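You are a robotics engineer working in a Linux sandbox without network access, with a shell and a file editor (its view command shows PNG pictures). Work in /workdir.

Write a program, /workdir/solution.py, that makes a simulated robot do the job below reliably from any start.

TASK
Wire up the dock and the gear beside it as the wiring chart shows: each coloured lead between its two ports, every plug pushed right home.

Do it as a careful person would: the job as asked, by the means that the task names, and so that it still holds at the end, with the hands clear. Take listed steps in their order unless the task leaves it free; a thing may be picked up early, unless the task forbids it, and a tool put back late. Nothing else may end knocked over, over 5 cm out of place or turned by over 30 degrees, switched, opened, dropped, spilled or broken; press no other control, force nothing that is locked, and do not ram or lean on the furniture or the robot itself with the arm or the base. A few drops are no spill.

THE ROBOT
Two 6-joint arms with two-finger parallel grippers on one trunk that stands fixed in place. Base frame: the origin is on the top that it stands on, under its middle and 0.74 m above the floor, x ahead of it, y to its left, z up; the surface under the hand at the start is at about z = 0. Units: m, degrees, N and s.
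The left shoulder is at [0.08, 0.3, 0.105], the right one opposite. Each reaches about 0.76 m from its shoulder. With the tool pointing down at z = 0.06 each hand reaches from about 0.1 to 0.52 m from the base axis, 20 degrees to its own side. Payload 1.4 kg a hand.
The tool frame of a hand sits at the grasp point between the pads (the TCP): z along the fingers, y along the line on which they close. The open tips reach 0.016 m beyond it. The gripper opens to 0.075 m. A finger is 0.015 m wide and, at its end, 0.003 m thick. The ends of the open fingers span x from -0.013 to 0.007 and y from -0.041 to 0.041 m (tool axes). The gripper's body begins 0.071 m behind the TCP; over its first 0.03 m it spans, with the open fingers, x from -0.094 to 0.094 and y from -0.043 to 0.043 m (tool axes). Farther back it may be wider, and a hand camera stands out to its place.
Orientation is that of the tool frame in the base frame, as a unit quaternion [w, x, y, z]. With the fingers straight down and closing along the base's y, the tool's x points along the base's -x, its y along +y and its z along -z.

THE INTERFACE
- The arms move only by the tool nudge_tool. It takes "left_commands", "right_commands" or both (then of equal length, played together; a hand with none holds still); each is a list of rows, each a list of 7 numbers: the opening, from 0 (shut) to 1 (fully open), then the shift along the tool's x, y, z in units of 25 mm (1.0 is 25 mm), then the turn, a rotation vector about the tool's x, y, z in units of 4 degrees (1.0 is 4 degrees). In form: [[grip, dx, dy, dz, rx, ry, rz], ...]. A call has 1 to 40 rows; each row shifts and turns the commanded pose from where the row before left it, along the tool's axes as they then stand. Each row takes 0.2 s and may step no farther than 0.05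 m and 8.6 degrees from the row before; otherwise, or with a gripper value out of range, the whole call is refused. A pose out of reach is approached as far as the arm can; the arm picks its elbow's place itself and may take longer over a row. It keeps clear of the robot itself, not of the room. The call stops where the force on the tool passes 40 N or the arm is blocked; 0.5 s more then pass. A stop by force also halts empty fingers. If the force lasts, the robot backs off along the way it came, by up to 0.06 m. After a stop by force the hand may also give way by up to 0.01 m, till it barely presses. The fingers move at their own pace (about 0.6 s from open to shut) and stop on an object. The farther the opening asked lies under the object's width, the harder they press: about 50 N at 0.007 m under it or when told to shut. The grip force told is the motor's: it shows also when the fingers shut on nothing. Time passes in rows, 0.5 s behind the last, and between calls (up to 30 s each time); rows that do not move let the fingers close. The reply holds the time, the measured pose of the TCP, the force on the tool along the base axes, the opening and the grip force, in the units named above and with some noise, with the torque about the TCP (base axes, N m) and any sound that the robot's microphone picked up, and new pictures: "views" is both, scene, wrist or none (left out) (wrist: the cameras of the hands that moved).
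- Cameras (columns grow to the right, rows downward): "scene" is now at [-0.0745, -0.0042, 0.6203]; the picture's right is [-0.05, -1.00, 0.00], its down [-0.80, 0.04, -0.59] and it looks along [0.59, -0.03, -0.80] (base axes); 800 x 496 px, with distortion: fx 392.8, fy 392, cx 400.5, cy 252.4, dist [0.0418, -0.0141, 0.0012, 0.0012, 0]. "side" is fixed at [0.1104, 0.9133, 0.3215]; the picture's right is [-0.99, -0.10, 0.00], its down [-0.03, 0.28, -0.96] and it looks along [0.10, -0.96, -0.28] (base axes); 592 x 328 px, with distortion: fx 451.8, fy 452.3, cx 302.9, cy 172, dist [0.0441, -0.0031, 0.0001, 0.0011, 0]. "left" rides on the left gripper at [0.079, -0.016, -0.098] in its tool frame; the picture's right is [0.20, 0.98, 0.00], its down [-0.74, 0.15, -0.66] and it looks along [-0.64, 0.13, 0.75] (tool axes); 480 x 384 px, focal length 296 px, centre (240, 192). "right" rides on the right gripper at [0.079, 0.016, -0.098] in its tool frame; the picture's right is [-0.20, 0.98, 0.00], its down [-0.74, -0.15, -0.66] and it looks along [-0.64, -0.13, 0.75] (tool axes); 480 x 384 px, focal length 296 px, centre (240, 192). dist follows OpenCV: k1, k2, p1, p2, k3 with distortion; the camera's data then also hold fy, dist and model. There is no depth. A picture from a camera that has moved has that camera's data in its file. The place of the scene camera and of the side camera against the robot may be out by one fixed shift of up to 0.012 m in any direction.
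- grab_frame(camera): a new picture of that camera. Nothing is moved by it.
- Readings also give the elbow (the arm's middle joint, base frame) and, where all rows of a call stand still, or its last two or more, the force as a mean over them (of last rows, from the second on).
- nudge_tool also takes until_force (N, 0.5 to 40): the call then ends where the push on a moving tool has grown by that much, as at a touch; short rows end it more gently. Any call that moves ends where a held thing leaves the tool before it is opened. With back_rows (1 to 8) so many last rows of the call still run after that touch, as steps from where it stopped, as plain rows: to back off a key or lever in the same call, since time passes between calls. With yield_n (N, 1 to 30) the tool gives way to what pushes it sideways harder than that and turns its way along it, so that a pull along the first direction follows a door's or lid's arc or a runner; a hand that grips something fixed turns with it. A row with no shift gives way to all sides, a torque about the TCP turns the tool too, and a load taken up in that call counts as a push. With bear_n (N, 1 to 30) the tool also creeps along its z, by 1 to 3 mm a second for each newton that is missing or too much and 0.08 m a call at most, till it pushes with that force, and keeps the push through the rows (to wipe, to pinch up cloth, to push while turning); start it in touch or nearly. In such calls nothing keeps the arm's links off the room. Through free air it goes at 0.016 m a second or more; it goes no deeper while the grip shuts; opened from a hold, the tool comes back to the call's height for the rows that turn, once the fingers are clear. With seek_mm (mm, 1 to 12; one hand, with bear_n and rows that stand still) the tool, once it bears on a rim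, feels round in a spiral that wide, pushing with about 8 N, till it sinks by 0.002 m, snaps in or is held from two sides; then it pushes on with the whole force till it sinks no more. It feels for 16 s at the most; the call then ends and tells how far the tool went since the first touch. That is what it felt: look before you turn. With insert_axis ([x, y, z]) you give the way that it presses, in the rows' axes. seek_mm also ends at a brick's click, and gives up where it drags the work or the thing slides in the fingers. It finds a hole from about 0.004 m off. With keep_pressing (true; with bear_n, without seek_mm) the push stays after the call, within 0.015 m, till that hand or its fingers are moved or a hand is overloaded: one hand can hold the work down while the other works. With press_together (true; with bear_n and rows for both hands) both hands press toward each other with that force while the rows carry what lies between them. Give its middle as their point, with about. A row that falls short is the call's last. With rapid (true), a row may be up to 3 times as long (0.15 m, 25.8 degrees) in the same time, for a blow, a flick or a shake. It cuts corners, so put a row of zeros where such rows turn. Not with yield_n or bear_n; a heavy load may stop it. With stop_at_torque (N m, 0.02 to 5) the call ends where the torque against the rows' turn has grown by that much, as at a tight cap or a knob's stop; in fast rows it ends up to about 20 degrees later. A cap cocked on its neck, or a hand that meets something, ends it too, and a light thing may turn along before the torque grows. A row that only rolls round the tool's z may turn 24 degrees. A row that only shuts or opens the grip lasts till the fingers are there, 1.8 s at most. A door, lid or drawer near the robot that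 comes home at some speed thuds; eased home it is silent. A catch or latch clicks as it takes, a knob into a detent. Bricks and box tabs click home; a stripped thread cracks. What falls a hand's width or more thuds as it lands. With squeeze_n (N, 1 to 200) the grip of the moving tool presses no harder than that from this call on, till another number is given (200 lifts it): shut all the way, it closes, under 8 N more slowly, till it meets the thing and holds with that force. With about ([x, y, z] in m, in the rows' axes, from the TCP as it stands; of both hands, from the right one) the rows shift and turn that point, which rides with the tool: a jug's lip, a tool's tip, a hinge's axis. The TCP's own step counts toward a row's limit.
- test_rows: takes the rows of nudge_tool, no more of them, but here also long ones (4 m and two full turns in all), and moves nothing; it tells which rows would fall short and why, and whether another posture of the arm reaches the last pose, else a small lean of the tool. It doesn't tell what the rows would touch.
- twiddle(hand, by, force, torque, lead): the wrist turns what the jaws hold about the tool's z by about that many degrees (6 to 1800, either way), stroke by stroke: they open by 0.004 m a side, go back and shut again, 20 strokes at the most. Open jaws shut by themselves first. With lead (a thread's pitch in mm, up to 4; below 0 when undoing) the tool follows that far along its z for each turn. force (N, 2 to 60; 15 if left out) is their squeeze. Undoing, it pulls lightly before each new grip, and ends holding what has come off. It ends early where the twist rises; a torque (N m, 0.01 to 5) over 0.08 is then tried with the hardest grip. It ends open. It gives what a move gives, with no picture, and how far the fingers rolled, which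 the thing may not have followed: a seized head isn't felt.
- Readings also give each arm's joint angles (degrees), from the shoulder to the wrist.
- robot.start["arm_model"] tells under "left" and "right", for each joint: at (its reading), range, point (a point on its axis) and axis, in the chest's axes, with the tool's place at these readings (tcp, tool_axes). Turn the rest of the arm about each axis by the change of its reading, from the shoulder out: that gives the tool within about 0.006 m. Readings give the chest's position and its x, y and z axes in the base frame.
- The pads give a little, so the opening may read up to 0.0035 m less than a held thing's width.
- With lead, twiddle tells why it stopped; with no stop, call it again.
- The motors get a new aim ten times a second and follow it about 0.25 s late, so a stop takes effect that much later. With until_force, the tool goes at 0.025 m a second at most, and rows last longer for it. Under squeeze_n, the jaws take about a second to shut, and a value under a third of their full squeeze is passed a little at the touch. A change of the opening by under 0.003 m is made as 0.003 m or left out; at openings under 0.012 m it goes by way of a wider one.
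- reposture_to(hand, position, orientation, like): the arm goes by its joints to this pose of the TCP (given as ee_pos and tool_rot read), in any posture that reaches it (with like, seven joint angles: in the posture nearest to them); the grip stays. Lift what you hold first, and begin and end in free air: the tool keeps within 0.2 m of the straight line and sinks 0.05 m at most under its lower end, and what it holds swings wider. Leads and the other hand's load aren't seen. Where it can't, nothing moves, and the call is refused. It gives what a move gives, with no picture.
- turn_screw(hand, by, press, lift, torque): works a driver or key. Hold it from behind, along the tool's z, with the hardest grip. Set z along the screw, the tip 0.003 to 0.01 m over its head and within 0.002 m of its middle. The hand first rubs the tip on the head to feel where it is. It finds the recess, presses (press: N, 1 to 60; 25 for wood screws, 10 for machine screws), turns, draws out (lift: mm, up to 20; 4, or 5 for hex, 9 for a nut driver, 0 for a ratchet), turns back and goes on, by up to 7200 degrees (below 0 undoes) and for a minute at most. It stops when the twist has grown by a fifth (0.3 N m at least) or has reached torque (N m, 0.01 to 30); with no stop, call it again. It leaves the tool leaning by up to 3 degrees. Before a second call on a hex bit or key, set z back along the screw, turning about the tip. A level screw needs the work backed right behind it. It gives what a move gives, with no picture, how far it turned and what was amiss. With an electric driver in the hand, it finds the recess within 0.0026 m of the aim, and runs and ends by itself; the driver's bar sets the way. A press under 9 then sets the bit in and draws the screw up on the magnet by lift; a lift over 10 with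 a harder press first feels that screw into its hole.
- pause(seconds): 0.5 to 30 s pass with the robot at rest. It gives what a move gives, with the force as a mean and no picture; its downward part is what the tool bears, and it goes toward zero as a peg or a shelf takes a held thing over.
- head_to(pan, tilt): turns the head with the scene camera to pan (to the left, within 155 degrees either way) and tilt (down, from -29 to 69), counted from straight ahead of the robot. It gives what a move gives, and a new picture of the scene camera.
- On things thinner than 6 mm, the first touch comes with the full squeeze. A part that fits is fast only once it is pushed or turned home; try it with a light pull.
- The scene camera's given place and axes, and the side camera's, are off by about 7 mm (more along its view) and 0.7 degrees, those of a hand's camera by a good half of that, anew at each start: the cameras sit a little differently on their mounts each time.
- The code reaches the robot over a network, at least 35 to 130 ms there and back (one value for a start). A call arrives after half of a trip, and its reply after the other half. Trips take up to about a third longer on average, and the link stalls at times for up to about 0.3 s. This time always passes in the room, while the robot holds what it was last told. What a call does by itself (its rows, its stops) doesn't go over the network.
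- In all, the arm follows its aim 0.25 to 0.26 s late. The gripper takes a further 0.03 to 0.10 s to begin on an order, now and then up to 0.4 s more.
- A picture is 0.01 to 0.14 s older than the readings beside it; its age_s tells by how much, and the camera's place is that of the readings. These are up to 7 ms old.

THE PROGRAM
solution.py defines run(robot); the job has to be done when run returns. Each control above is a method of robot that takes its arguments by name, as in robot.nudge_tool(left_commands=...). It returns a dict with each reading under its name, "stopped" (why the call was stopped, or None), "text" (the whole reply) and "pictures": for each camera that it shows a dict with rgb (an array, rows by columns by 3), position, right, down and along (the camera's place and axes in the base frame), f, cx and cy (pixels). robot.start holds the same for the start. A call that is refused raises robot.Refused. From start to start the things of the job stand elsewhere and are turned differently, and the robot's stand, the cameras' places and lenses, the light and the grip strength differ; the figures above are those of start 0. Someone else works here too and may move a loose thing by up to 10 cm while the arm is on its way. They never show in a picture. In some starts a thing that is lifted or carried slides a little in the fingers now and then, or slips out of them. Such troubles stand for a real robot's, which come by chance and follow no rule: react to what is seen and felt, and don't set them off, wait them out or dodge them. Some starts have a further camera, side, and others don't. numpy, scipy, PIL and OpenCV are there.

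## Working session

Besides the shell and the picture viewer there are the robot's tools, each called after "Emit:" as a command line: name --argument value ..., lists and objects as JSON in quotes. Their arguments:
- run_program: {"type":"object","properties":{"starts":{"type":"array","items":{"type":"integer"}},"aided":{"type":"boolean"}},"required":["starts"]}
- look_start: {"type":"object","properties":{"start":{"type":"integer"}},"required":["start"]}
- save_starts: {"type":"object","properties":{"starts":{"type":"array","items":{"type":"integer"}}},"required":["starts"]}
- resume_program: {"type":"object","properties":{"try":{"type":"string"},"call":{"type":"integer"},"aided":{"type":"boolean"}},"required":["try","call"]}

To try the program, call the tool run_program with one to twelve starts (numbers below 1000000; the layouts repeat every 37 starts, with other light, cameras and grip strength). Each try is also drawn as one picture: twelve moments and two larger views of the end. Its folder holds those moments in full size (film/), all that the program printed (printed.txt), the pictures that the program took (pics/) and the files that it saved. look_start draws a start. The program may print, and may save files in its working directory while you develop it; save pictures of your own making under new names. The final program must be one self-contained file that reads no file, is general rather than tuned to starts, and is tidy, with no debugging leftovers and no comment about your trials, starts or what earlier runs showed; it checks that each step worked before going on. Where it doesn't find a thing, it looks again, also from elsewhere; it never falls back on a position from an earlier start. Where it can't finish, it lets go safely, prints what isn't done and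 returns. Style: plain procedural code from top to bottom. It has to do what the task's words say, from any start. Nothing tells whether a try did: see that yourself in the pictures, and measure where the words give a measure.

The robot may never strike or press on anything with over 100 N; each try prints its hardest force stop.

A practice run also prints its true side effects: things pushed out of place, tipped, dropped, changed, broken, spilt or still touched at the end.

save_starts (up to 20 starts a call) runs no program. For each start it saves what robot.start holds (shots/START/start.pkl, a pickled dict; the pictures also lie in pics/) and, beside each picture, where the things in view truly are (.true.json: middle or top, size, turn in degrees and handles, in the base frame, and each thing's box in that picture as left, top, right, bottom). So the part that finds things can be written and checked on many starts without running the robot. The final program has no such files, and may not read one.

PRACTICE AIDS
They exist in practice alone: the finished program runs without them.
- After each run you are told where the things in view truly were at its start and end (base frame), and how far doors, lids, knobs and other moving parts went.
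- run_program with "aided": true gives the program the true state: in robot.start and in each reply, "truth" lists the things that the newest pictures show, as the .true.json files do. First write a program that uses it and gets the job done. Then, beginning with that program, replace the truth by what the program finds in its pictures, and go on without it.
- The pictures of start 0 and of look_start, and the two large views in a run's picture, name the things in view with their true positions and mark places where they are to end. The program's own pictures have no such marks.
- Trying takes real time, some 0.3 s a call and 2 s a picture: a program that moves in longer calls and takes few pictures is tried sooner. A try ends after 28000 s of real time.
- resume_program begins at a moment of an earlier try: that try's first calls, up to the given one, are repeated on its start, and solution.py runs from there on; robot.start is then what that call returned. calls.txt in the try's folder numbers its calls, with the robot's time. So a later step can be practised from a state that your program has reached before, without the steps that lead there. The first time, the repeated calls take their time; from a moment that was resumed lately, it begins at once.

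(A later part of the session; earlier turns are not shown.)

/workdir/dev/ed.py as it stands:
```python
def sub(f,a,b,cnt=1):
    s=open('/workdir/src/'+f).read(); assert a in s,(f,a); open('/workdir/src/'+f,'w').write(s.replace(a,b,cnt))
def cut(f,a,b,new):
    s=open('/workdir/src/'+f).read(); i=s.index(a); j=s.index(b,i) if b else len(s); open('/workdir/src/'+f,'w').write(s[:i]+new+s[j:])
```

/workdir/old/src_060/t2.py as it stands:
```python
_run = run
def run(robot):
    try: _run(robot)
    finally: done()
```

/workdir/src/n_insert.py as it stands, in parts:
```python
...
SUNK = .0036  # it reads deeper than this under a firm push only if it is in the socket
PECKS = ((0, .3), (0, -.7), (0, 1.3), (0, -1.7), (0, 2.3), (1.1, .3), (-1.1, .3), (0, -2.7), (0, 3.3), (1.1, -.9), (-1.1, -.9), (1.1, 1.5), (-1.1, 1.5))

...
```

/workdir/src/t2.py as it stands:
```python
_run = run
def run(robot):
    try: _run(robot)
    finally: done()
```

Emit:
resume_program --try "runs/060_start160" --call 597 --aided true

```text
start 160: the program ran to its end; ended at 887 s after 63 calls; force stops 0; side effects: ow green lead a is still touched; ow green lead is still touched; picture: runs/063_start160/film.png
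truly, at the start (base frame, m): green lead middle [0.41, 0.149, 0.005]; green plug middle [0.461, 0.238, 0.006], turned 0.0 degrees; green plug middle [0.513, 0.23, 0.006], turned 0.0 degrees; blue lead middle [0.349, 0.009, 0.003]; blue plug middle [0.242, 0.11, 0.006], turned 37.0 degrees; blue plug middle [0.289, 0.135, 0.006], turned 37.0 degrees; red lead middle [0.311, -0.276, 0.003]; red plug middle [0.357, -0.137, 0.006], turned -30.0 degrees; red plug middle [0.399, -0.17, 0.006], turned -27.0 degrees; yellow lead middle [0.281, -0.32, 0.004]; yellow plug middle [0.227, -0.182, 0.007], turned 12.0 degrees; yellow plug middle [0.28, -0.178, 0.007], turned 14.0 degrees; black lead middle [0.101, -0.488, 0.003]; black plug middle [0.156, -0.352, 0.007], turned -32.0 degrees; black plug middle [0.196, -0.386, 0.007], turned -32.0 degrees; purple lead middle [0.321, -0.629, 0.003]
truly, at the end (base frame, m): green lead middle [0.374, 0.045, 0.027]; green plug middle [0.451, 0.143, 0.028], turned -87.0 degrees; green plug middle [0.458, -0.085, 0.03], turned -90.0 degrees; blue lead middle [0.32, -0.061, 0.012]; blue plug middle [0.455, 0.025, 0.03], turned -90.0 degrees; blue plug middle [0.455, -0.135, 0.03], turned -90.0 degrees; red lead middle [0.329, -0.307, 0.011]; red plug middle [0.456, -0.185, 0.03], turned -90.0 degrees; red plug middle [0.455, -0.367, 0.03], turned -90.0 degrees; yellow lead middle [0.327, -0.335, 0.012]; yellow plug middle [0.457, -0.235, 0.03], turned -90.0 degrees; yellow plug middle [0.457, -0.452, 0.03], turned -90.0 degrees; black lead middle [0.243, -0.548, 0.009]; black plug middle [0.157, -0.353, 0.007], turned -2.0 degrees; black plug middle [0.456, -0.596, 0.03], turned -90.0 degrees; purple lead middle [0.319, -0.586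, 0.012]
```

Emit:
resume_program --try "runs/060_start155" --call 675 --aided true

```text
start 155: the program ran to its end; ended at 804 s after 19 calls; force stops 0; side effects: ow green lead b is still touched; picture: runs/064_start155/film.png
truly, at the start (base frame, m): green lead middle [0.418, 0.015, 0.003]; green plug middle [0.381, 0.16, 0.006], turned 4.0 degrees; green plug middle [0.434, 0.156, 0.006], turned 4.0 degrees; blue lead middle [0.137, 0.02, 0.003]; blue plug middle [0.102, 0.163, 0.006], turned 4.0 degrees; blue plug middle [0.154, 0.158, 0.006], turned 4.0 degrees; red lead middle [0.279, -0.169, 0.003]; red plug middle [0.329, -0.031, 0.006], turned -30.0 degrees; red plug middle [0.37, -0.064, 0.006], turned -30.0 degrees; yellow lead middle [0.277, -0.283, 0.005]; yellow plug middle [0.237, -0.141, 0.007], turned 5.0 degrees; yellow plug middle [0.29, -0.142, 0.007], turned 6.0 degrees; black lead middle [0.234, -0.369, 0.003]; black plug middle [0.136, -0.258, 0.007], turned 33.0 degrees; black plug middle [0.185, -0.241, 0.007], turned 29.0 degrees; purple lead middle [0.425, -0.46, 0.003]
truly, at the end (base frame, m): green lead middle [0.303, -0.021, 0.007]; green plug middle [0.359, 0.108, 0.006], turned -42.0 degrees; green plug middle [0.458, 0.015, 0.03], turned -90.0 degrees; blue lead middle [0.137, 0.02, 0.003]; blue plug middle [0.102, 0.163, 0.006], turned 4.0 degrees; blue plug middle [0.154, 0.158, 0.006], turned 4.0 degrees; red lead middle [0.321, -0.182, 0.013]; red plug middle [0.455, -0.085, 0.03], turned -90.0 degrees; red plug middle [0.455, -0.267, 0.03], turned -90.0 degrees; yellow lead middle [0.359, -0.277, 0.016]; yellow plug middle [0.458, -0.135, 0.03], turned -90.0 degrees; yellow plug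 middle [0.457, -0.352, 0.03], turned -90.0 degrees; black lead middle [0.373, -0.333, 0.017]; black plug middle [0.455, -0.185, 0.031], turned -89.0 degrees; black plug middle [0.455, -0.496, 0.03], turned -90.0 degrees; purple lead middle [0.319, -0.472, 0.011]
```

```bash
cd /workdir && for r in runs/06[1-4]_*; do echo $r; cut -c1-200 $r/dbg.txt | grep -v sight; done
```

```text
runs/061_start163
246 TRUTH [([-30, 2, 30], 1.0, 104), ([-18, -178, 30], 0.0, 90)] thought [-28.8   0.3  29.8] yaw 0.6 pitch -0.2 roll -0.5
250   peck 0.0 4.3 [-3.6  0.6  8.5] [-1.1 -0.7  4.7] [-1. -1.  2.] [ 0.7 -1.6  3.6] [-7.  0. -2.]
255   peck 0.0 -3.7 [-4.8 -0.3 -0.1] [-2.3 -2.8 -4. ] [-0.6 -0.1 -6.2] [ 1.7 -1.  -3.6] [-0.  6. -4.]
265   push False [ 3.2 -1.7 -3.2] [ 4.3 -1.8 -2.9] [ 5.4 -2.1 -2.5] [ 6.6 -3.2 -2.1] [ 7.1 -3.6 -1.8] [ 7.5 -3.8 -1.8] [ 8.4 -3.9 -2. ] [ 6.7 -2.8 -3.1] [ 3.  -0.7 -4.2] [ 1.8  0.6 -4.3]
270   peck 0.0 5.3 [-4.4  0.7  9.3] [-1.3 -1.7  5.8] [-1.1 -0.4  3. ] [ 0.6 -0.9  5.4] [-3.  4. -2.]
275   peck 0.0 -4.7 [-5.3 -2.1 -1.2] [-1.9 -1.7 -6.3] [-0.2  0.6 -5.8] [ 2.3 -0.8 -4. ] [-6. -1. -4.]
285   push False [ 3.5 -1.4 -3.4] [ 4.6 -2.1 -3.2] [ 5.7 -2.7 -2.6] [ 6.6 -3.1 -2.4] [ 7.1 -3.7 -2.1] [ 7.5 -3.8 -2. ] [ 8.1 -4.1 -1.9] [ 6.1 -3.1 -3.1] [ 2.3 -0.5 -4.5] [ 1.3 -0.2 -4.8]
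290   peck 0.0 6.3 [-2.7 -0.2 11.1] [-1.9 -1.1  6.3] [-0.9 -0.1  4.7] [ 0.6 -0.9  6.7] [-1.  6. -1.]
295   peck 0.0 -5.7 [-4.7 -2.5 -1.2] [-1.   0.5 -6.1] [ 0.3  0.2 -6.4] [ 2.6 -0.6 -3.9] [-1.  6. -3.]
305   push False [ 4.1 -1.2 -3. ] [ 4.9 -1.8 -2.6] [ 5.6 -2.3 -2.5] [ 6.5 -2.9 -2.1] [ 7.2 -3.1 -2. ] [ 7.6 -3.7 -1.8] [ 7.8 -4.  -1.6] [ 6.3 -2.8 -2.8] [ 2.5 -1.  -3.8] [ 1.2 -0.3 -4.2]
310   peck 0.0 7.3 [-3.1  0.2 13.5] [-1.3  0.1  6.6] [-1.1 -0.9  6. ] [ 1.1 -1.5  8.1] [-12.  -4.  -4.]
315   peck 0.0 -6.7 [-5.6 -1.9 -3.4] [-1.5 -1.8 -5.8] [-0.9 -1.2 -8. ] [ 2.2 -1.2 -4.8] [-5.  0. -5.]
325   push False [ 3.8 -1.9 -3.8] [ 4.8 -2.1 -3.7] [ 5.4 -2.7 -3.3] [ 6.7 -3.1 -2.9] [ 7.  -4.1 -2.7] [ 7.5 -4.1 -2.5] [ 8.  -4.1 -2.4] [ 6.  -3.2 -3.5] [ 2.9 -1.  -4.7] [ 1.7 -0.6 -5. ]
330   peck 0.0 8.3 [-3.4  0.6 13.9] [-1.5 -2.6  7.3] [-0.7 -0.9  7.5] [ 0.8 -1.8  9.6] [-4.  1. -3.]
335   peck 0.0 -7.7 [-7.4 -3.3 -4.3] [-0.6 -0.9 -8.5] [ 0.5 -0.2 -7.7] [ 2.5 -1.  -5.2] [-1.  6. -2.]
345   push False [ 4.  -2.  -4.7] [ 4.8 -2.5 -4.3] [ 5.7 -2.7 -3.9] [ 6.7 -3.3 -3.6] [ 7.3 -3.9 -3.4] [ 7.6 -4.3 -3.3] [ 8.2 -4.1 -3. ] [ 6.5 -3.2 -4.2] [ 2.4 -1.  -5.3] [ 0.6 -0.3 -5.9]
350   peck 2.2 0.3 [-3.3  1.9  6.7] [-1.9  1.3 -0.8] [-0.8  2.  -1.3] [0.6 1.5 0.4] [-9. -2. -5.]
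355   peck -2.2 0.3 [-5.3 -5.6  3.1] [-2.3 -2.   2.3] [-0.9 -1.8 -3.7] [ 0.7 -2.4 -2.1] [-6.  2. -1.]
360   peck 2.2 2.3 [-3.3  3.1  8.8] [-2.   1.5  2.7] [-0.8 -0.5  1.3] [ 0.7 -0.8  3.2] [-6.  2. -4.]
365   peck -2.2 2.3 [-3.7 -3.4  8. ] [-3.3 -4.8  1.7] [-1.  -2.  -1.1] [ 0.9 -2.4  1. ] [-9. -2. -5.]
366 RESULT 4 False
runs/062_start166
324 TRUTH [([-319, -189, 7], 99.0, 90), ([-13, -411, 33], 4.0, 92)] thought [ -29.6 -412.7   29.7] yaw -0.3 pitch -0.4 roll 0.4
328   peck 0.0 4.3 [-3.9  0.6  6.5] [-3.3  1.4  3.3] [-0.5  0.4  1.6] [0.7 0.8 3.3] [-6.  0. -1.]
333   peck 0.0 -3.7 [-6.5  2.5 -2.8] [-1.1 -0.7 -3.9] [ 0.7 -3.  -4.6] [ 2.6 -2.3 -2.4] [-7.  0. -4.]
341   push True [ 3.3 -2.3 -1.9] [ 4.4 -2.1 -1.3] [ 7.4 -1.7 -0.7] [12.4 -0.8  1.6] [14.1  0.7  1.7] [12.8  0.1  0.2] [ 9.6 -1.9 -1.1] [ 9.1 -2.3 -1.6]
341 RESULT 10 True
runs/063_start160
557 TRUTH [([-30, 339, 28], 6.0, 85), ([-14, 106, 30], 0.0, 90)] thought [-31.1 330.5  29.6] yaw -0.4 pitch -0.2 roll -0.2
561   peck 0.0 4.3 [-3.9  1.6  5. ] [-2.5  1.4  3.2] [-0.4  0.1  2.5] [0.7 1.  4.1] [-8. -3. -0.]
566   peck 0.0 -3.7 [-7.7  3.3 -6.4] [-1.   0.9 -2.6] [-0.4 -0.6 -7.5] [ 0.9  0.4 -5.8] [-5. -3. -1.]
571   peck 0.0 5.3 [-4.3  2.5  6. ] [-1.8 -0.2  5. ] [-0.7  1.   2.4] [0.8 2.1 4.1] [-6. -5.  0.]
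576   peck 0.0 -4.7 [-8.   4.3 -6.4] [-1.7  0.6 -5. ] [-0.4 -0.6 -7. ] [ 0.9  0.4 -5.4] [-3. -4. -0.]
581   peck 0.0 6.3 [-3.7  1.5  6.9] [-2.3  0.9  7. ] [-0.6  1.3  3.4] [0.9 2.  5.5] [-4. -5.  0.]
586   peck 0.0 -5.7 [-7.4  4.3 -7.9] [-0.7 -0.  -4.4] [-0.1  0.1 -8.8] [ 1.3  1.2 -7.2] [-6. -2. -2.]
591   peck 0.0 7.3 [-3.6  3.2  8.4] [-2.  -0.   7.7] [-0.4 -0.   5.1] [1.  1.3 7.7] [-3. -5. -1.]
596   peck 0.0 -6.7 [-7.6  4.9 -8.6] [-0.8 -0.1 -6.2] [-0.2 -0.  -8.8] [ 1.1  1.2 -7.3] [-2. -5.  0.]
601   peck 0.0 8.3 [-4.4  1.8  9.5] [-1.8  0.5  8.1] [-0.2  0.8  5.5] [1.  1.9 7.3] [-4. -6. -2.]
606   peck 0.0 -7.7 [-8.2  4.4 -9.6] [-0.6 -0.3 -6.4] [  0.2  -0.3 -10.8] [ 1.5  0.6 -9.1] [-4. -5.  0.]
611   peck 2.2 0.3 [-4.9  5.6  1.6] [-1.   1.5  0.6] [-0.3  3.  -2.2] [1.5 4.1 0.9] [-3. -5. -0.]
616   peck -2.2 0.3 [-6.   0.4  0.7] [-2.  -1.9 -0.8] [ 0.3 -0.2 -1.5] [1.9 0.6 1.9] [-1. -4. -0.]
618   push False [4.2 1.8 6.4] [12.8  1.9 14.2]
618 RESULT 0 False
runs/064_start155
558 TRUTH [([-109, 191, 6], 50.0, 90), ([-29, 98, 32], -1.0, 90)] thought [-35.1  99.8  26.4] yaw -0.7 pitch -0.6 roll 0.4
562   peck 0.0 4.3 [-6.1  0.3  3.3] [-1.1 -0.5  5.7] [-0.7 -0.1  2.2] [0.6 1.2 3.4] [-5. -4.  1.]
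567   peck 0.0 -3.7 [-8.1  1.8 -5.2] [-1.1 -0.8 -3.8] [-0.   0.9 -6.1] [ 1.9  1.9 -5.6] [-4. -1. -3.]
575   push True [ 3.8  2.5 -5.2] [ 8.5  3.1 -4.4] [12.1  4.  -4.2] [17.   4.6 -3.5] [18.6  6.1 -3.6] [17.1  5.  -4.7] [14.2  2.6 -6.1] [13.   1.6 -6.4]
575 RESULT 2 True
```

```bash
cd /workdir && cat > /tmp/e.py <<'E'
exec(open('/workdir/dev/ed.py').read())
sub('n_insert.py','''PECKS = ((0, .3), (0, -.7), (0, 1.3), (0, -1.7), (0, 2.3), (1.1, .3), (-1.1, .3), (0, -2.7), (0, 3.3), (1.1, -.9), (-1.1, -.9), (1.1, 1.5), (-1.1, 1.5))''',
'''PECKS = ((0, .3), (0, -.7), (0, 1.3), (0, -1.7), (0, 2.3), (1.1, .3), (-1.1, .3), (0, -2.7), (0, 3.3), (0, -3.7), (0, 4.5), (0, -4.9),
         (1.1, -.9), (-1.1, -.9), (1.1, 1.5), (-1.1, 1.5))  # mm to the left and up''')
E
python3 /tmp/e.py; ./mk t2.py
```

```text
(no output)
```

Emit:
run_program --starts '[186,187,188,189,190,191,194,195,196,198,199,201]'

```text
start 186: the program ran to its end; ended at 791 s after 621 calls; force stops 0; side effects: none; picture: runs/065_start186/film.png
truly, at the start (base frame, m): green lead middle [0.266, 0.15, 0.003]; green plug middle [0.212, 0.289, 0.006], turned 11.0 degrees; green plug middle [0.265, 0.292, 0.006], turned 11.0 degrees; blue lead middle [0.369, 0.146, 0.003]; blue plug middle [0.312, 0.28, 0.006], turned 14.0 degrees; blue plug middle [0.364, 0.285, 0.006], turned 14.0 degrees; red lead middle [0.363, -0.157, 0.003]; red plug middle [0.286, -0.041, 0.006], turned 34.0 degrees; red plug middle [0.334, -0.019, 0.006], turned 34.0 degrees; yellow lead middle [0.261, -0.132, 0.003]; yellow plug middle [0.168, -0.015, 0.007], turned 29.0 degrees; yellow plug middle [0.217, 0.003, 0.007], turned 29.0 degrees; black lead middle [0.287, -0.477, 0.003]; black plug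 middle [0.26, -0.333, 0.007], turned 0.0 degrees; black plug middle [0.312, -0.34, 0.007], turned 1.0 degrees; purple lead middle [0.215, -0.387, 0.003]
truly, at the end (base frame, m): green lead middle [0.276, 0.225, 0.013]; green plug middle [0.408, 0.345, 0.03], turned -90.0 degrees; green plug middle [0.408, 0.115, 0.03], turned -90.0 degrees; blue lead middle [0.272, 0.131, 0.012]; blue plug middle [0.406, 0.225, 0.03], turned -90.0 degrees; blue plug middle [0.405, 0.065, 0.03], turned -90.0 degrees; red lead middle [0.295, -0.121, 0.013]; red plug middle [0.405, 0.015, 0.03], turned -90.0 degrees; red plug middle [0.405, -0.167, 0.03], turned -90.0 degrees; yellow lead middle [0.305, -0.167, 0.011]; yellow plug middle [0.408, -0.035, 0.03], turned -90.0 degrees; yellow plug middle [0.408, -0.252, 0.03], turned -90.0 degrees; black lead middle [0.302, -0.255, 0.013]; black plug middle [0.406, -0.085, 0.03], turned -89.0 degrees; black plug middle [0.406, -0.396, 0.03], turned -90.0 degrees; purple lead middle [0.269, -0.376, 0.011]

start 187: the program ran to its end; ended at 985 s after 893 calls; force stops 0; side effects: none; picture: runs/065_start187/film.png
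truly, at the start (base frame, m): green lead middle [0.409, 0.386, 0.003]; green plug middle [0.335, 0.515, 0.006], turned 20.0 degrees; green plug middle [0.386, 0.525, 0.006], turned 20.0 degrees; blue lead middle [0.201, 0.297, 0.003]; blue plug middle [0.183, 0.443, 0.006], turned -3.0 degrees; blue plug middle [0.234, 0.432, 0.006], turned -3.0 degrees; red lead middle [0.411, 0.022, 0.003]; red plug middle [0.346, 0.149, 0.006], turned 25.0 degrees; red plug middle [0.397, 0.164, 0.006], turned 25.0 degrees; yellow lead middle [0.195, -0.085, 0.003]; yellow plug middle [0.211, 0.063, 0.007], turned -16.0 degrees; yellow plug middle [0.258, 0.041, 0.007], turned -16.0 degrees; black lead middle [0.192, -0.262, 0.003]; black plug middle [0.229, -0.12, 0.007], turned -25.0 degrees; black plug middle [0.273, -0.148, 0.007], turned -25.0 degrees; purple lead middle [0.325, -0.311, 0.003]
truly, at the end (base frame, m): green lead middle [0.398, 0.317, 0.014]; green plug middle [0.458, 0.445, 0.03], turned -90.0 degrees; green plug middle [0.458, 0.215, 0.03], turned -90.0 degrees; blue lead middle [0.324, 0.228, 0.012]; blue plug middle [0.455, 0.325, 0.03], turned -90.0 degrees; blue plug middle [0.455, 0.165, 0.03], turned -90.0 degrees; red lead middle [0.398, -0.045, 0.021]; red plug middle [0.455, 0.115, 0.03], turned -90.0 degrees; red plug middle [0.455, -0.067, 0.03], turned -90.0 degrees; yellow lead middle [0.326, -0.045, 0.011]; yellow plug middle [0.457, 0.065, 0.03], turned -90.0 degrees; yellow plug middle [0.457, -0.152, 0.03], turned -90.0 degrees; black lead middle [0.36, -0.114, 0.017]; black plug middle [0.455, 0.014, 0.03], turned -88.0 degrees; black plug middle [0.456, -0.296, 0.03], turned -91.0 degrees; purple lead middle [0.319, -0.286, 0.011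]

start 188: the program ran to its end; ended at 1232 s after 898 calls; force stops 0; side effects: none; picture: runs/065_start188/film.png
truly, at the start (base frame, m): green lead middle [0.385, 0.005, 0.003]; green plug middle [0.369, 0.124, 0.006], turned 30.0 degrees; green plug middle [0.418, 0.144, 0.006], turned 30.0 degrees; blue lead middle [0.289, 0.261, 0.003]; blue plug middle [0.353, 0.394, 0.006], turned -35.0 degrees; blue plug middle [0.39, 0.357, 0.006], turned -35.0 degrees; red lead middle [0.391, -0.224, 0.003]; red plug middle [0.393, -0.098, 0.006], turned 15.0 degrees; red plug middle [0.445, -0.092, 0.006], turned 15.0 degrees; yellow lead middle [0.176, -0.288, 0.003]; yellow plug middle [0.196, -0.141, 0.007], turned -18.0 degrees; yellow plug middle [0.243, -0.164, 0.007], turned -18.0 degrees; black lead middle [0.185, -0.455, 0.003]; black plug middle [0.221, -0.312, 0.007], turned -24.0 degrees; black plug middle [0.266, -0.341, 0.007], turned -24.0 degrees; purple lead middle [0.389, -0.458, 0.003]
truly, at the end (base frame, m): green lead middle [0.377, 0.18, 0.014]; green plug middle [0.458, 0.245, 0.03], turned -90.0 degrees; green plug middle [0.458, 0.015, 0.03], turned -90.0 degrees; blue lead middle [0.32, 0.039, 0.012]; blue plug middle [0.455, 0.125, 0.03], turned -90.0 degrees; blue plug middle [0.456, -0.035, 0.03], turned -90.0 degrees; red lead middle [0.348, -0.221, 0.011]; red plug middle [0.455, -0.085, 0.03], turned -90.0 degrees; red plug middle [0.455, -0.267, 0.03], turned -90.0 degrees; yellow lead middle [0.325, -0.248, 0.014]; yellow plug middle [0.457, -0.135, 0.03], turned -90.0 degrees; yellow plug middle [0.458, -0.352, 0.03], turned -90.0 degrees; black lead middle [0.34, -0.343, 0.013]; black plug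 middle [0.456, -0.185, 0.03], turned -90.0 degrees; black plug middle [0.456, -0.496, 0.03], turned -90.0 degrees; purple lead middle [0.319, -0.48, 0.012]

start 189: the program ran to its end; ended at 899 s after 673 calls; force stops 1, the hardest at 40 N; side effects: none; picture: runs/065_start189/film.png
truly, at the start (base frame, m): green lead middle [0.405, 0.282, 0.003]; green plug middle [0.333, 0.413, 0.006], turned 19.0 degrees; green plug middle [0.385, 0.422, 0.006], turned 19.0 degrees; blue lead middle [0.243, 0.172, 0.003]; blue plug middle [0.236, 0.318, 0.006], turned -7.0 degrees; blue plug middle [0.286, 0.304, 0.006], turned -7.0 degrees; red lead middle [0.4, -0.177, 0.003]; red plug middle [0.326, -0.055, 0.006], turned 24.0 degrees; red plug middle [0.377, -0.041, 0.006], turned 24.0 degrees; yellow lead middle [0.387, -0.051, 0.003]; yellow plug middle [0.305, 0.073, 0.007], turned 23.0 degrees; yellow plug middle [0.356, 0.086, 0.007], turned 23.0 degrees; black lead middle [0.28, -0.288, 0.003]; black plug middle [0.255, -0.143, 0.007], turned 0.0 degrees; black plug middle [0.307, -0.151, 0.007], turned 0.0 degrees; purple lead middle [0.423, -0.363, 0.003]
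truly, at the end (base frame, m): green lead middle [0.35, 0.21, 0.013]; green plug middle [0.458, 0.345, 0.03], turned -90.0 degrees; green plug middle [0.458, 0.115, 0.03], turned -90.0 degrees; blue lead middle [0.325, 0.127, 0.012]; blue plug middle [0.455, 0.225, 0.029], turned -89.0 degrees; blue plug middle [0.455, 0.065, 0.03], turned -90.0 degrees; red lead middle [0.329, -0.088, 0.012]; red plug middle [0.455, 0.015, 0.03], turned -90.0 degrees; red plug middle [0.455, -0.167, 0.03], turned -90.0 degrees; yellow lead middle [0.416, -0.122, 0.024]; yellow plug middle [0.458, -0.035, 0.03], turned -90.0 degrees; yellow plug middle [0.457, -0.252, 0.03], turned -90.0 degrees; black lead middle [0.367, -0.242, 0.028]; black plug middle [0.456, -0.396, 0.03], turned -90.0 degrees; black plug middle [0.456, -0.085, 0.03], turned -89.0 degrees; purple lead middle [0.319, -0.367, 0.012]

start 190: the program ran to its end; ended at 1255 s after 983 calls; force stops 0; side effects: none; picture: runs/065_start190/film.png
truly, at the start (base frame, m): green lead middle [0.415, 0.372, 0.003]; green plug middle [0.444, 0.504, 0.006], turned -3.0 degrees; green plug middle [0.495, 0.493, 0.006], turned -3.0 degrees; blue lead middle [0.22, 0.174, 0.003]; blue plug middle [0.206, 0.32, 0.006], turned -4.0 degrees; blue plug middle [0.257, 0.308, 0.006], turned -4.0 degrees; red lead middle [0.32, -0.06, 0.004]; red plug middle [0.379, 0.07, 0.006], turned -28.0 degrees; red plug middle [0.415, 0.043, 0.006], turned -35.0 degrees; yellow lead middle [0.288, -0.014, 0.004]; yellow plug middle [0.27, 0.134, 0.007], turned -2.0 degrees; yellow plug middle [0.321, 0.123, 0.007], turned -6.0 degrees; black lead middle [0.241, -0.333, 0.003]; black plug middle [0.244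, -0.186, 0.007], turned -11.0 degrees; black plug middle [0.294, -0.204, 0.007], turned -11.0 degrees; purple lead middle [0.355, -0.329, 0.003]
truly, at the end (base frame, m): green lead middle [0.351, 0.284, 0.014]; green plug middle [0.458, 0.165, 0.03], turned -90.0 degrees; green plug middle [0.458, 0.395, 0.03], turned -90.0 degrees; blue lead middle [0.32, 0.196, 0.011]; blue plug middle [0.455, 0.275, 0.029], turned -89.0 degrees; blue plug middle [0.455, 0.115, 0.03], turned -90.0 degrees; red lead middle [0.324, -0.044, 0.011]; red plug middle [0.455, 0.065, 0.03], turned -90.0 degrees; red plug middle [0.455, -0.117, 0.03], turned -90.0 degrees; yellow lead middle [0.33, -0.079, 0.015]; yellow plug middle [0.458, 0.015, 0.03], turned -90.0 degrees; yellow plug middle [0.457, -0.202, 0.03], turned -91.0 degrees; black lead middle [0.339, -0.192, 0.013]; black plug middle [0.456, -0.035, 0.03], turned -89.0 degrees; black plug middle [0.456, -0.346, 0.03], turned -90.0 degrees; purple lead middle [0.319, -0.336, 0.012]

start 191: the program ran to its end; ended at 779 s after 564 calls; force stops 0; side effects: none; picture: runs/065_start191/film.png
truly, at the start (base frame, m): green lead middle [0.424, 0.275, 0.003]; green plug middle [0.361, 0.404, 0.006], turned 26.0 degrees; green plug middle [0.412, 0.419, 0.006], turned 26.0 degrees; blue lead middle [0.31, 0.387, 0.003]; blue plug middle [0.299, 0.533, 0.006], turned -5.0 degrees; blue plug middle [0.35, 0.52, 0.006], turned -5.0 degrees; red lead middle [0.294, -0.002, 0.004]; red plug middle [0.361, 0.131, 0.006], turned -33.0 degrees; red plug middle [0.393, 0.089, 0.006], turned -35.0 degrees; yellow lead middle [0.231, 0.015, 0.004]; yellow plug middle [0.184, 0.156, 0.007], turned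 9.0 degrees; yellow plug middle [0.237, 0.155, 0.007], turned 8.0 degrees; black lead middle [0.286, -0.266, 0.004]; black plug middle [0.209, -0.139, 0.007], turned 18.0 degrees; black plug middle [0.262, -0.13, 0.007], turned 20.0 degrees; purple lead middle [0.249, -0.238, 0.004]
truly, at the end (base frame, m): green lead middle [0.367, 0.296, 0.011]; green plug middle [0.458, 0.445, 0.03], turned -90.0 degrees; green plug middle [0.458, 0.215, 0.03], turned -91.0 degrees; blue lead middle [0.332, 0.22, 0.012]; blue plug middle [0.455, 0.325, 0.03], turned -90.0 degrees; blue plug middle [0.455, 0.165, 0.03], turned -90.0 degrees; red lead middle [0.382, -0.039, 0.023]; red plug middle [0.455, 0.115, 0.03], turned -89.0 degrees; red plug middle [0.455, -0.067, 0.03], turned -90.0 degrees; yellow lead middle [0.325, -0.046, 0.012]; yellow plug middle [0.457, 0.065, 0.029], turned -90.0 degrees; yellow plug middle [0.458, -0.152, 0.03], turned -90.0 degrees; black lead middle [0.345, -0.161, 0.012]; black plug middle [0.456, 0.015, 0.03], turned -90.0 degrees; black plug middle [0.456, -0.296, 0.03], turned -90.0 degrees; purple lead middle [0.327, -0.244, 0.013]

start 194: the program ran to its end; ended at 760 s after 547 calls; force stops 0; side effects: none; picture: runs/065_start194/film.png
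truly, at the start (base frame, m): green lead middle [0.357, 0.145, 0.003]; green plug middle [0.358, 0.264, 0.006], turned 15.0 degrees; green plug middle [0.41, 0.27, 0.006], turned 15.0 degrees; blue lead middle [0.231, 0.329, 0.003]; blue plug middle [0.327, 0.43, 0.006], turned -33.0 degrees; red lead middle [0.421, -0.085, 0.003]; red plug middle [0.352, 0.036, 0.006], turned 31.0 degrees; red plug middle [0.4, 0.056, 0.006], turned 31.0 degrees; yellow lead middle [0.258, -0.167, 0.003]; yellow plug middle [0.21, -0.026, 0.007], turned 9.0 degrees; yellow plug middle [0.263, -0.026, 0.007], turned 9.0 degrees; black lead middle [0.239, -0.349, 0.003]; black plug middle [0.155, -0.229, 0.007], turned 25.0 degrees; black plug middle [0.205, -0.214, 0.007], turned 25.0 degrees; purple lead middle [0.426, -0.408, 0.003]; purple plug middle [0.36, -0.289, 0.007], turned 35.0 degrees
truly, at the end (base frame, m): green lead middle [0.343, 0.252, 0.012]; green plug middle [0.458, 0.345, 0.03], turned -90.0 degrees; green plug middle [0.458, 0.115, 0.03], turned -90.0 degrees; blue lead middle [0.32, 0.138, 0.012]; blue plug middle [0.455, 0.225, 0.03], turned -90.0 degrees; blue plug middle [0.455, 0.065, 0.03], turned -90.0 degrees; red lead middle [0.399, -0.106, 0.013]; red plug middle [0.455, 0.015, 0.03], turned -89.0 degrees; red plug middle [0.455, -0.167, 0.03], turned -90.0 degrees; yellow lead middle [0.334, -0.163, 0.013]; yellow plug middle [0.458, -0.035, 0.03], turned -90.0 degrees; yellow plug middle [0.458, -0.252, 0.03], turned -90.0 degrees; black lead middle [0.34, -0.244, 0.013]; black plug middle [0.456, -0.085, 0.03], turned -90.0 degrees; black plug middle [0.456, -0.396, 0.03], turned -90.0 degrees; purple lead middle [0.319, -0.376, 0.011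]

start 195: the program ran to its end; ended at 765 s after 602 calls; force stops 0; side effects: none; picture: runs/065_start195/film.png
truly, at the start (base frame, m): green lead middle [0.297, 0.313, 0.003]; green plug middle [0.323, 0.46, 0.006], turned -20.0 degrees; green plug middle [0.369, 0.435, 0.006], turned -20.0 degrees; blue lead middle [0.176, 0.289, 0.003]; blue plug middle [0.142, 0.431, 0.006], turned 4.0 degrees; blue plug middle [0.194, 0.427, 0.006], turned 4.0 degrees; red lead middle [0.37, -0.081, 0.003]; red plug middle [0.364, 0.035, 0.006], turned 22.0 degrees; red plug middle [0.415, 0.047, 0.006], turned 22.0 degrees; yellow lead middle [0.161, -0.052, 0.003]; yellow plug middle [0.199, 0.092, 0.007], turned -25.0 degrees; yellow plug middle [0.243, 0.063, 0.007], turned -25.0 degrees; black lead middle [0.198, -0.286, 0.003]; black plug middle [0.18, -0.141, 0.007], turned -3.0 degrees; black plug middle [0.231, -0.151, 0.007], turned -3.0 degrees; purple lead middle [0.357, -0.323, 0.003]
truly, at the end (base frame, m): green lead middle [0.327, 0.327, 0.012]; green plug middle [0.458, 0.445, 0.03], turned -90.0 degrees; green plug middle [0.458, 0.215, 0.03], turned -90.0 degrees; blue lead middle [0.32, 0.238, 0.013]; blue plug middle [0.456, 0.325, 0.03], turned -90.0 degrees; blue plug middle [0.455, 0.165, 0.03], turned -90.0 degrees; red lead middle [0.331, 0.043, 0.012]; red plug middle [0.455, 0.115, 0.03], turned -90.0 degrees; red plug middle [0.455, -0.067, 0.03], turned -90.0 degrees; yellow lead middle [0.325, -0.051, 0.013]; yellow plug middle [0.458, 0.065, 0.03], turned -90.0 degrees; yellow plug middle [0.457, -0.152, 0.03], turned -90.0 degrees; black lead middle [0.339, -0.143, 0.013]; black plug middle [0.456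, 0.015, 0.03], turned -90.0 degrees; black plug middle [0.456, -0.296, 0.03], turned -90.0 degrees; purple lead middle [0.321, -0.285, 0.013]

start 196: the program ran to its end; ended at 741 s after 620 calls; force stops 1, the hardest at 40 N; side effects: none; picture: runs/065_start196/film.png
truly, at the start (base frame, m): green lead middle [0.247, 0.149, 0.003]; green plug middle [0.147, 0.252, 0.006], turned -4.0 degrees; green plug middle [0.199, 0.241, 0.006], turned -4.0 degrees; blue lead middle [0.265, 0.283, 0.003]; blue plug middle [0.289, 0.428, 0.006], turned -23.0 degrees; blue plug middle [0.333, 0.4, 0.006], turned -23.0 degrees; red lead middle [0.294, -0.071, 0.003]; red plug middle [0.285, 0.075, 0.006], turned -6.0 degrees; red plug middle [0.335, 0.061, 0.006], turned -6.0 degrees; yellow lead middle [0.15, -0.156, 0.003]; yellow plug middle [0.145, -0.007, 0.007], turned -8.0 degrees; yellow plug middle [0.195, -0.022, 0.007], turned -8.0 degrees; black lead middle [0.267, -0.362, 0.004]; black plug middle [0.185, -0.237, 0.007], turned 23.0 degrees; black plug middle [0.237, -0.228, 0.007], turned 22.0 degrees; purple lead middle [0.352, -0.448, 0.004]
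truly, at the end (base frame, m): green lead middle [0.283, 0.208, 0.013]; green plug middle [0.408, 0.345, 0.03], turned -90.0 degrees; green plug middle [0.408, 0.115, 0.03], turned -90.0 degrees; blue lead middle [0.274, 0.119, 0.012]; blue plug middle [0.405, 0.225, 0.03], turned -90.0 degrees; blue plug middle [0.405, 0.065, 0.03], turned -90.0 degrees; red lead middle [0.29, -0.091, 0.013]; red plug middle [0.406, 0.015, 0.03], turned -90.0 degrees; red plug middle [0.405, -0.167, 0.03], turned -90.0 degrees; yellow lead middle [0.281, -0.159, 0.014]; yellow plug middle [0.408, -0.035, 0.03], turned -90.0 degrees; yellow plug middle [0.408, -0.252, 0.03], turned -90.0 degrees; black lead middle [0.293, -0.255, 0.012]; black plug middle [0.406, -0.085, 0.029], turned -89.0 degrees; black plug middle [0.406, -0.396, 0.03], turned -90.0 degrees; purple lead middle [0.283, -0.364, 0.012]

start 198: the program ran to its end; ended at 781 s after 632 calls; force stops 0; side effects: none; picture: runs/065_start198/film.png
truly, at the start (base frame, m): green lead middle [0.345, 0.381, 0.003]; green plug middle [0.389, 0.523, 0.006], turned -27.0 degrees; green plug middle [0.432, 0.493, 0.006], turned -27.0 degrees; blue lead middle [0.204, 0.329, 0.003]; blue plug middle [0.133, 0.462, 0.006], turned 6.0 degrees; blue plug middle [0.185, 0.459, 0.006], turned 6.0 degrees; red lead middle [0.348, 0.048, 0.003]; red plug middle [0.321, 0.171, 0.006], turned 20.0 degrees; red plug middle [0.373, 0.18, 0.006], turned 20.0 degrees; yellow lead middle [0.244, 0.07, 0.003]; yellow plug middle [0.192, 0.211, 0.007], turned 4.0 degrees; yellow plug middle [0.244, 0.207, 0.007], turned 4.0 degrees; black lead middle [0.182, -0.179, 0.003]; black plug middle [0.228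, -0.039, 0.007], turned -28.0 degrees; black plug middle [0.27, -0.071, 0.007], turned -28.0 degrees; purple lead middle [0.41, -0.184, 0.003]
truly, at the end (base frame, m): green lead middle [0.334, 0.428, 0.012]; green plug middle [0.458, 0.545, 0.03], turned -90.0 degrees; green plug middle [0.458, 0.315, 0.03], turned -90.0 degrees; blue lead middle [0.412, 0.294, 0.014]; blue plug middle [0.455, 0.425, 0.03], turned -90.0 degrees; blue plug middle [0.455, 0.265, 0.03], turned -90.0 degrees; red lead middle [0.331, 0.135, 0.012]; red plug middle [0.455, 0.215, 0.03], turned -90.0 degrees; red plug middle [0.455, 0.033, 0.03], turned -90.0 degrees; yellow lead middle [0.326, 0.046, 0.014]; yellow plug middle [0.458, 0.165, 0.03], turned -90.0 degrees; yellow plug middle [0.458, -0.052, 0.03], turned -90.0 degrees; black lead middle [0.34, -0.043, 0.011]; black plug middle [0.456, 0.115, 0.03], turned -90.0 degrees; black plug middle [0.456, -0.196, 0.03], turned -90.0 degrees; purple lead middle [0.41, -0.222, 0.014]

start 199: the program ran to its end; ended at 1064 s after 809 calls; force stops 0; side effects: none; picture: runs/065_start199/film.png
truly, at the start (base frame, m): green lead middle [0.368, 0.005, 0.003]; green plug middle [0.322, 0.147, 0.006], turned 8.0 degrees; green plug middle [0.375, 0.147, 0.006], turned 8.0 degrees; blue lead middle [0.139, -0.008, 0.003]; blue plug middle [0.196, 0.126, 0.006], turned -33.0 degrees; blue plug middle [0.236, 0.091, 0.006], turned -33.0 degrees; red lead middle [0.37, -0.396, 0.003]; red plug middle [0.372, -0.258, 0.006], turned -11.0 degrees; red plug middle [0.42, -0.259, 0.006], turned -15.0 degrees; yellow lead middle [0.284, -0.335, 0.003]; yellow plug middle [0.246, -0.189, 0.007], turned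 6.0 degrees; yellow plug middle [0.299, -0.197, 0.007], turned 4.0 degrees; black lead middle [0.159, -0.518, 0.003]; black plug middle [0.145, -0.372, 0.007], turned -4.0 degrees; black plug middle [0.196, -0.384, 0.007], turned -4.0 degrees; purple lead middle [0.433, -0.659, 0.003]
truly, at the end (base frame, m): green lead middle [0.327, 0.019, 0.013]; green plug middle [0.458, 0.145, 0.03], turned -90.0 degrees; green plug middle [0.458, -0.085, 0.03], turned -90.0 degrees; blue lead middle [0.32, -0.057, 0.012]; blue plug middle [0.455, 0.025, 0.03], turned -90.0 degrees; blue plug middle [0.455, -0.135, 0.03], turned -90.0 degrees; red lead middle [0.336, -0.317, 0.012]; red plug middle [0.455, -0.185, 0.03], turned -90.0 degrees; red plug middle [0.456, -0.367, 0.03], turned -90.0 degrees; yellow lead middle [0.325, -0.343, 0.013]; yellow plug middle [0.457, -0.235, 0.03], turned -90.0 degrees; yellow plug middle [0.458, -0.452, 0.03], turned -90.0 degrees; black lead middle [0.339, -0.443, 0.016]; black plug middle [0.455, -0.285, 0.031], turned -89.0 degrees; black plug middle [0.455, -0.596, 0.029], turned -90.0 degrees; purple lead middle [0.321, -0.563, 0.011]

start 201: the program ran to its end; ended at 1179 s after 854 calls; force stops 0; side effects: none; picture: runs/065_start201/film.png
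truly, at the start (base frame, m): green lead middle [0.43, 0.47, 0.003]; green plug middle [0.376, 0.601, 0.006], turned 25.0 degrees; green plug middle [0.426, 0.615, 0.006], turned 25.0 degrees; blue lead middle [0.204, 0.334, 0.003]; blue plug middle [0.146, 0.468, 0.006], turned 13.0 degrees; blue plug middle [0.199, 0.473, 0.006], turned 13.0 degrees; red lead middle [0.334, 0.061, 0.003]; red plug middle [0.355, 0.206, 0.006], turned -18.0 degrees; red plug middle [0.401, 0.183, 0.006], turned -18.0 degrees; yellow lead middle [0.183, 0.083, 0.003]; yellow plug middle [0.252, 0.215, 0.007], turned -37.0 degrees; yellow plug middle [0.288, 0.178, 0.007], turned -37.0 degrees; black lead middle [0.335, -0.266, 0.003]; black plug middle [0.309, -0.122, 0.007], turned 0.0 degrees; black plug middle [0.361, -0.13, 0.007], turned 0.0 degrees; purple lead middle [0.435, -0.26, 0.003]
truly, at the end (base frame, m): green lead middle [0.332, 0.434, 0.012]; green plug middle [0.458, 0.545, 0.03], turned -90.0 degrees; green plug middle [0.458, 0.315, 0.03], turned -90.0 degrees; blue lead middle [0.321, 0.332, 0.012]; blue plug middle [0.455, 0.425, 0.029], turned -90.0 degrees; blue plug middle [0.455, 0.265, 0.03], turned -90.0 degrees; red lead middle [0.322, 0.118, 0.012]; red plug middle [0.455, 0.215, 0.03], turned -90.0 degrees; red plug middle [0.455, 0.033, 0.03], turned -90.0 degrees; yellow lead middle [0.325, 0.051, 0.014]; yellow plug middle [0.458, 0.165, 0.03], turned -90.0 degrees; yellow plug middle [0.458, -0.052, 0.03], turned -90.0 degrees; black lead middle [0.351, -0.047, 0.013]; black plug middle [0.456, 0.115, 0.03], turned -89.0 degrees; black plug middle [0.456, -0.196, 0.03], turned -90.0 degrees; purple lead middle [0.333, -0.19, 0.009]
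```

```bash
cd /workdir && cp -r src old/src_065 && for d in runs/065_*; do echo -n "$(cat $d/printed.txt | grep -c 'Not done') "; done; echo; ./an 65 | cut -c1-330 | head -70
```

```text
0 0 0 0 0 0 0 0 0 0 0 0 
== 065_start186 plain 9
126 black(-115,-338,88) Lr127 t119 BLOCK150 inr10T@152p1
158 black(-164,-325,85) Lr159c43x10x14 t020 DRAG(-140,-380,118) Lr168(-104,-365,64)c0x89x93 t116 inr6T@194p1
273 yellow(-210,-1,117) Lr274c0x54 t014 DRAG(-152,-78,127) Lr284(-182,-6,111)c0x41 t017 DRAG(-148,-78,116) Lr293(-146,-73,123)c0x79 t150 inr8T@320p1
== 065_start187 plain 9
159 black(-238,-222,71) Lr160c72 t119 R116 NOSNAP234[0,-3,-8] inr6T@246p9
320 red(-85,59,117) Ll321 t172 PASS(-160,-172,30) Ll332(-234,-104,93)c0x49 t023 DRAG(-215,-167,109) Ll341(-186,-173,75)c0x37x81 t017 DRAG(-226,-252,61) Ll351(-272,-211,113) t172 PASS(-160,-172,30) Ll361(-175,-185,-139) t168 NOSNAP384[8,11,3] inl7F@385p1 Ll397(-173,-180,-147)c34x44x48x52x56x60x64x68x72x76x80x84x88x92 DRAG- t172 R
547 green(-97,416,109) Ll548c1 t109 BLOCK570 inl2T@573p1
== 065_start188 plain 8
141 red(-32,8,105) Lr142 t177 R167 inr7F@245p16 Lr257(-128,-132,33) t170 R167 BLOCK288 NOSNAP291[3,0,2] inr7F@293p1 Lr306(-85,-146,25) t170 inr7T@331p1
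515 green(-63,239,120) Ll516c1 t109 PASS(-157,108,30) Ll526(-159,115,64)c115 t000 R- Ll534(-163,117,65)c103 t022 DRAG(-190,57,66) Ll543(-180,54,62)c7 t109 R109 inl2T@575p1
581 green(-81,117,14) Ll582c5 t109 inl0F@676p16 Ll688(-78,275,-2) t109 inl0T@713p1
753 blue(-122,468,75) Ll754c0x-8 t019 DRAG(-129,259,87) Ll763(-108,266,54)c17 t170 inl1T@788p1 ?2=2.0 ?2=1.6 NOSNAP816[15,4,-0] anewF PRESS2
== 065_start189 plain 9
263 black(-209,-192,81) Lr265c84x31x35 t019 DRAG(-218,-243,81) Lr274(-229,-235,84) t118 inr10T@299p1
336 blue(-248,313,82) Ll337c4 t170 R166 inl1T@403p7 ?1=2.5 ?1=1.4 F40421 NOSNAP425[9,2,1] anewF PRESS1 ?1=1.1
513 None
518 black(-171,-162,90) Lr521c45x33x37 t022 DRAG(-185,-253,76) Lr530(-215,-241,127) t118 R118 inr6T@587p5 ?7=None ?7=None
== 065_start190 plain 9
289 black(-66,-267,-3) Lr292-
331 blue(-264,277,82) Ll332c27 t168 R168 inl1T@404p7
410 black(-161,-180,-144) Lr412-
417 green(27,441,87) Ll420 t109 R000 Ll435 t109 R112 inl2F@536p16 Ll548(-146,89,-16)c5 t106 NOSNAP599[10,2,3] anewT inl2T@611p5
651 black(-158,-182,-136) Ll653-
658 None
664 FOLLOW black(-167,-271,-17) Lr666-
671 None t023 DRAG(-253,-223,-49)
685 FOLLOW black(-253,-223,-49) Lr687-
690 None Lr692(-48,-290,-23)
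692 SEARCH black(-48,-290,-23) Ll695(-42,-292,-23) PASS- t017 DRAG(-108,-256,-30) Ll704(-89,-244,19)c0x-9 t023 DRAG(-150,-242,-7) Ll714(-58,-262,-1)c59x1x5x9 t020 DRAG(-134,-259,-2) Ll724(-37,-308,-19) PASS- t017 DRAG(-117,-260,-33) Ll732(-100,-229,30)c0x-9x-4 t122 PASS(-180,-305,-10) Ll743(-136,-358,-39)c0x-9x-5x-1x2 PASS- t017
766 black(-180,-356,-51) Lr769c0x-9x-5 t017 DRAG(-213,-309,-48) Lr779(-184,-363,-51) t116 inr10T@804p1
== 065_start191 plain 11
305 yellow(-291,53,95) Lr306 t150 NOSNAP333[5,-2,-5] NOSNAP348[7,-2,-1] anewF anewT inr5T@363p1
== 065_start194 plain 10
141 black(-277,-222,115) Lr142 t118 BLOCK165 inr10T@167p1
173 black(-323,-241,103) Lr174 reach t120 R118 inr6T@209p1
== 065_start195 plain 10
272 yellow(-208,-39,61) Lr273c100x39 t017 DRAG(-257,-136,60) Lr282(-246,-142,48) t148 inr8T@307p1
446 None
451 None
456 FOLLOW None Ll459(-329,329,99)c0x93x97
459 SEARCH blue(-329,329,99) Ll460(-329,329,99)c0x87 t171 R168 inl1T@498p2
== 065_start196 plain 11
435 green(-271,244,82) Ll436 t108 R106 F40466 inl0T@469p1
== 065_start198 plain 9
253 red(-155,-34,106) Ll254 t170 PASS(-163,11,60) Ll264(-170,8,90) t170 R168 BLOCK294 inl4T@296p1
300 yellow(-227,1,90) Ll301c0x91x95 t150 R152 inl8T@332p1 ?8=None ?8=None
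473 None
478 blue(-285,263,110) Ll481 t168 inl3T@506p1 ?8=None ?8=None ?9=None NOSNAP537[10,-2,0] anewF PRESS9 ?9=None ?8=None ?8=None ?9=None
== 065_start199 plain 7
63 purple(-10,-320,102) Lr64 PASS- DRAG-
75 FOLLOW purple(-63,-325,99) Lr76(-63,-316,99) t119 PASS(-103,-270,59) Lr86(-103,-270,83) t119 R119 inr9T@128p3
198 black(-270,-187,85) Lr199 t119 R119 inr10T@245p4
251 yellow(-171,-2,93) Lr252c0x43 t035 DRAG(-164,-79,95) Lr261(-160,-76,96)c0x75 t148 inr8T@285p1
390 green(-103,342,98) Ll391 t110 R107 NOSNAP425[8,1,-1] anewT inl2T@438p1
480 None
485 purple(-1,-316,59) Lr488 PASS- t017 DRAG(-70,-383,41) Lr497(-44,-372,54)c0x47 t017 DRAG(-110,-465,54) Lr507(-56,-511,11) t116 inr11T@531p1
537 None
542 black(-169,-549,-16) Lr547-
552 None
558 FOLLOW black(-328,-177,101) Lr559(-330,-173,103) t119 PASS(-189,-73,83) Lr569(-190,-74,83)c10 t119 inr6T@618p5 NOSNAP653[11,1,1] anewF PRESS7 ?10=1.0 ?10=1.1 NOSNAP678[9,2,-1] anewF PRESS10 ?10=1.0
== 065_start201 plain 10
137 black(-152,-328,88) Lr138c26x36x40 t020 DRAG(-159,-401,91) Lr147(-158,-398,86)c0x68x72 t029 DRAG(-136,-442,128) Lr156(-118,-427,100)c0x84x88 t118 inr6T@181p1
256 green(-54,410,111) Ll257 t111 R108 inl2F@359p16 Ll372(-129,201,59) t108 inl2T@398p1
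502 yellow(-171,-34,47) Ll503c19x36x40 t026 POP510 DRAG(-244,-176,66) Ll513(-221,-159,58)c59 t150 R150 inl8T@544p1 ?4=inf ?4=inf ?7=1.3 ?7=1.6 POP568 anewF PRESS7 ?7=inf ?7=inf ?4=inf ?7=inf
704 None
709 None
714 FOLLOW None Ll720(-327,269,104)
720 SEARCH blue(-327,269,104) Ll721(-327,269,104) t172 R170 inl1T@758p1 ?1=1.4 ?1=1.5 NOSNAP780[9,-2,0] anewF PRESS1
```

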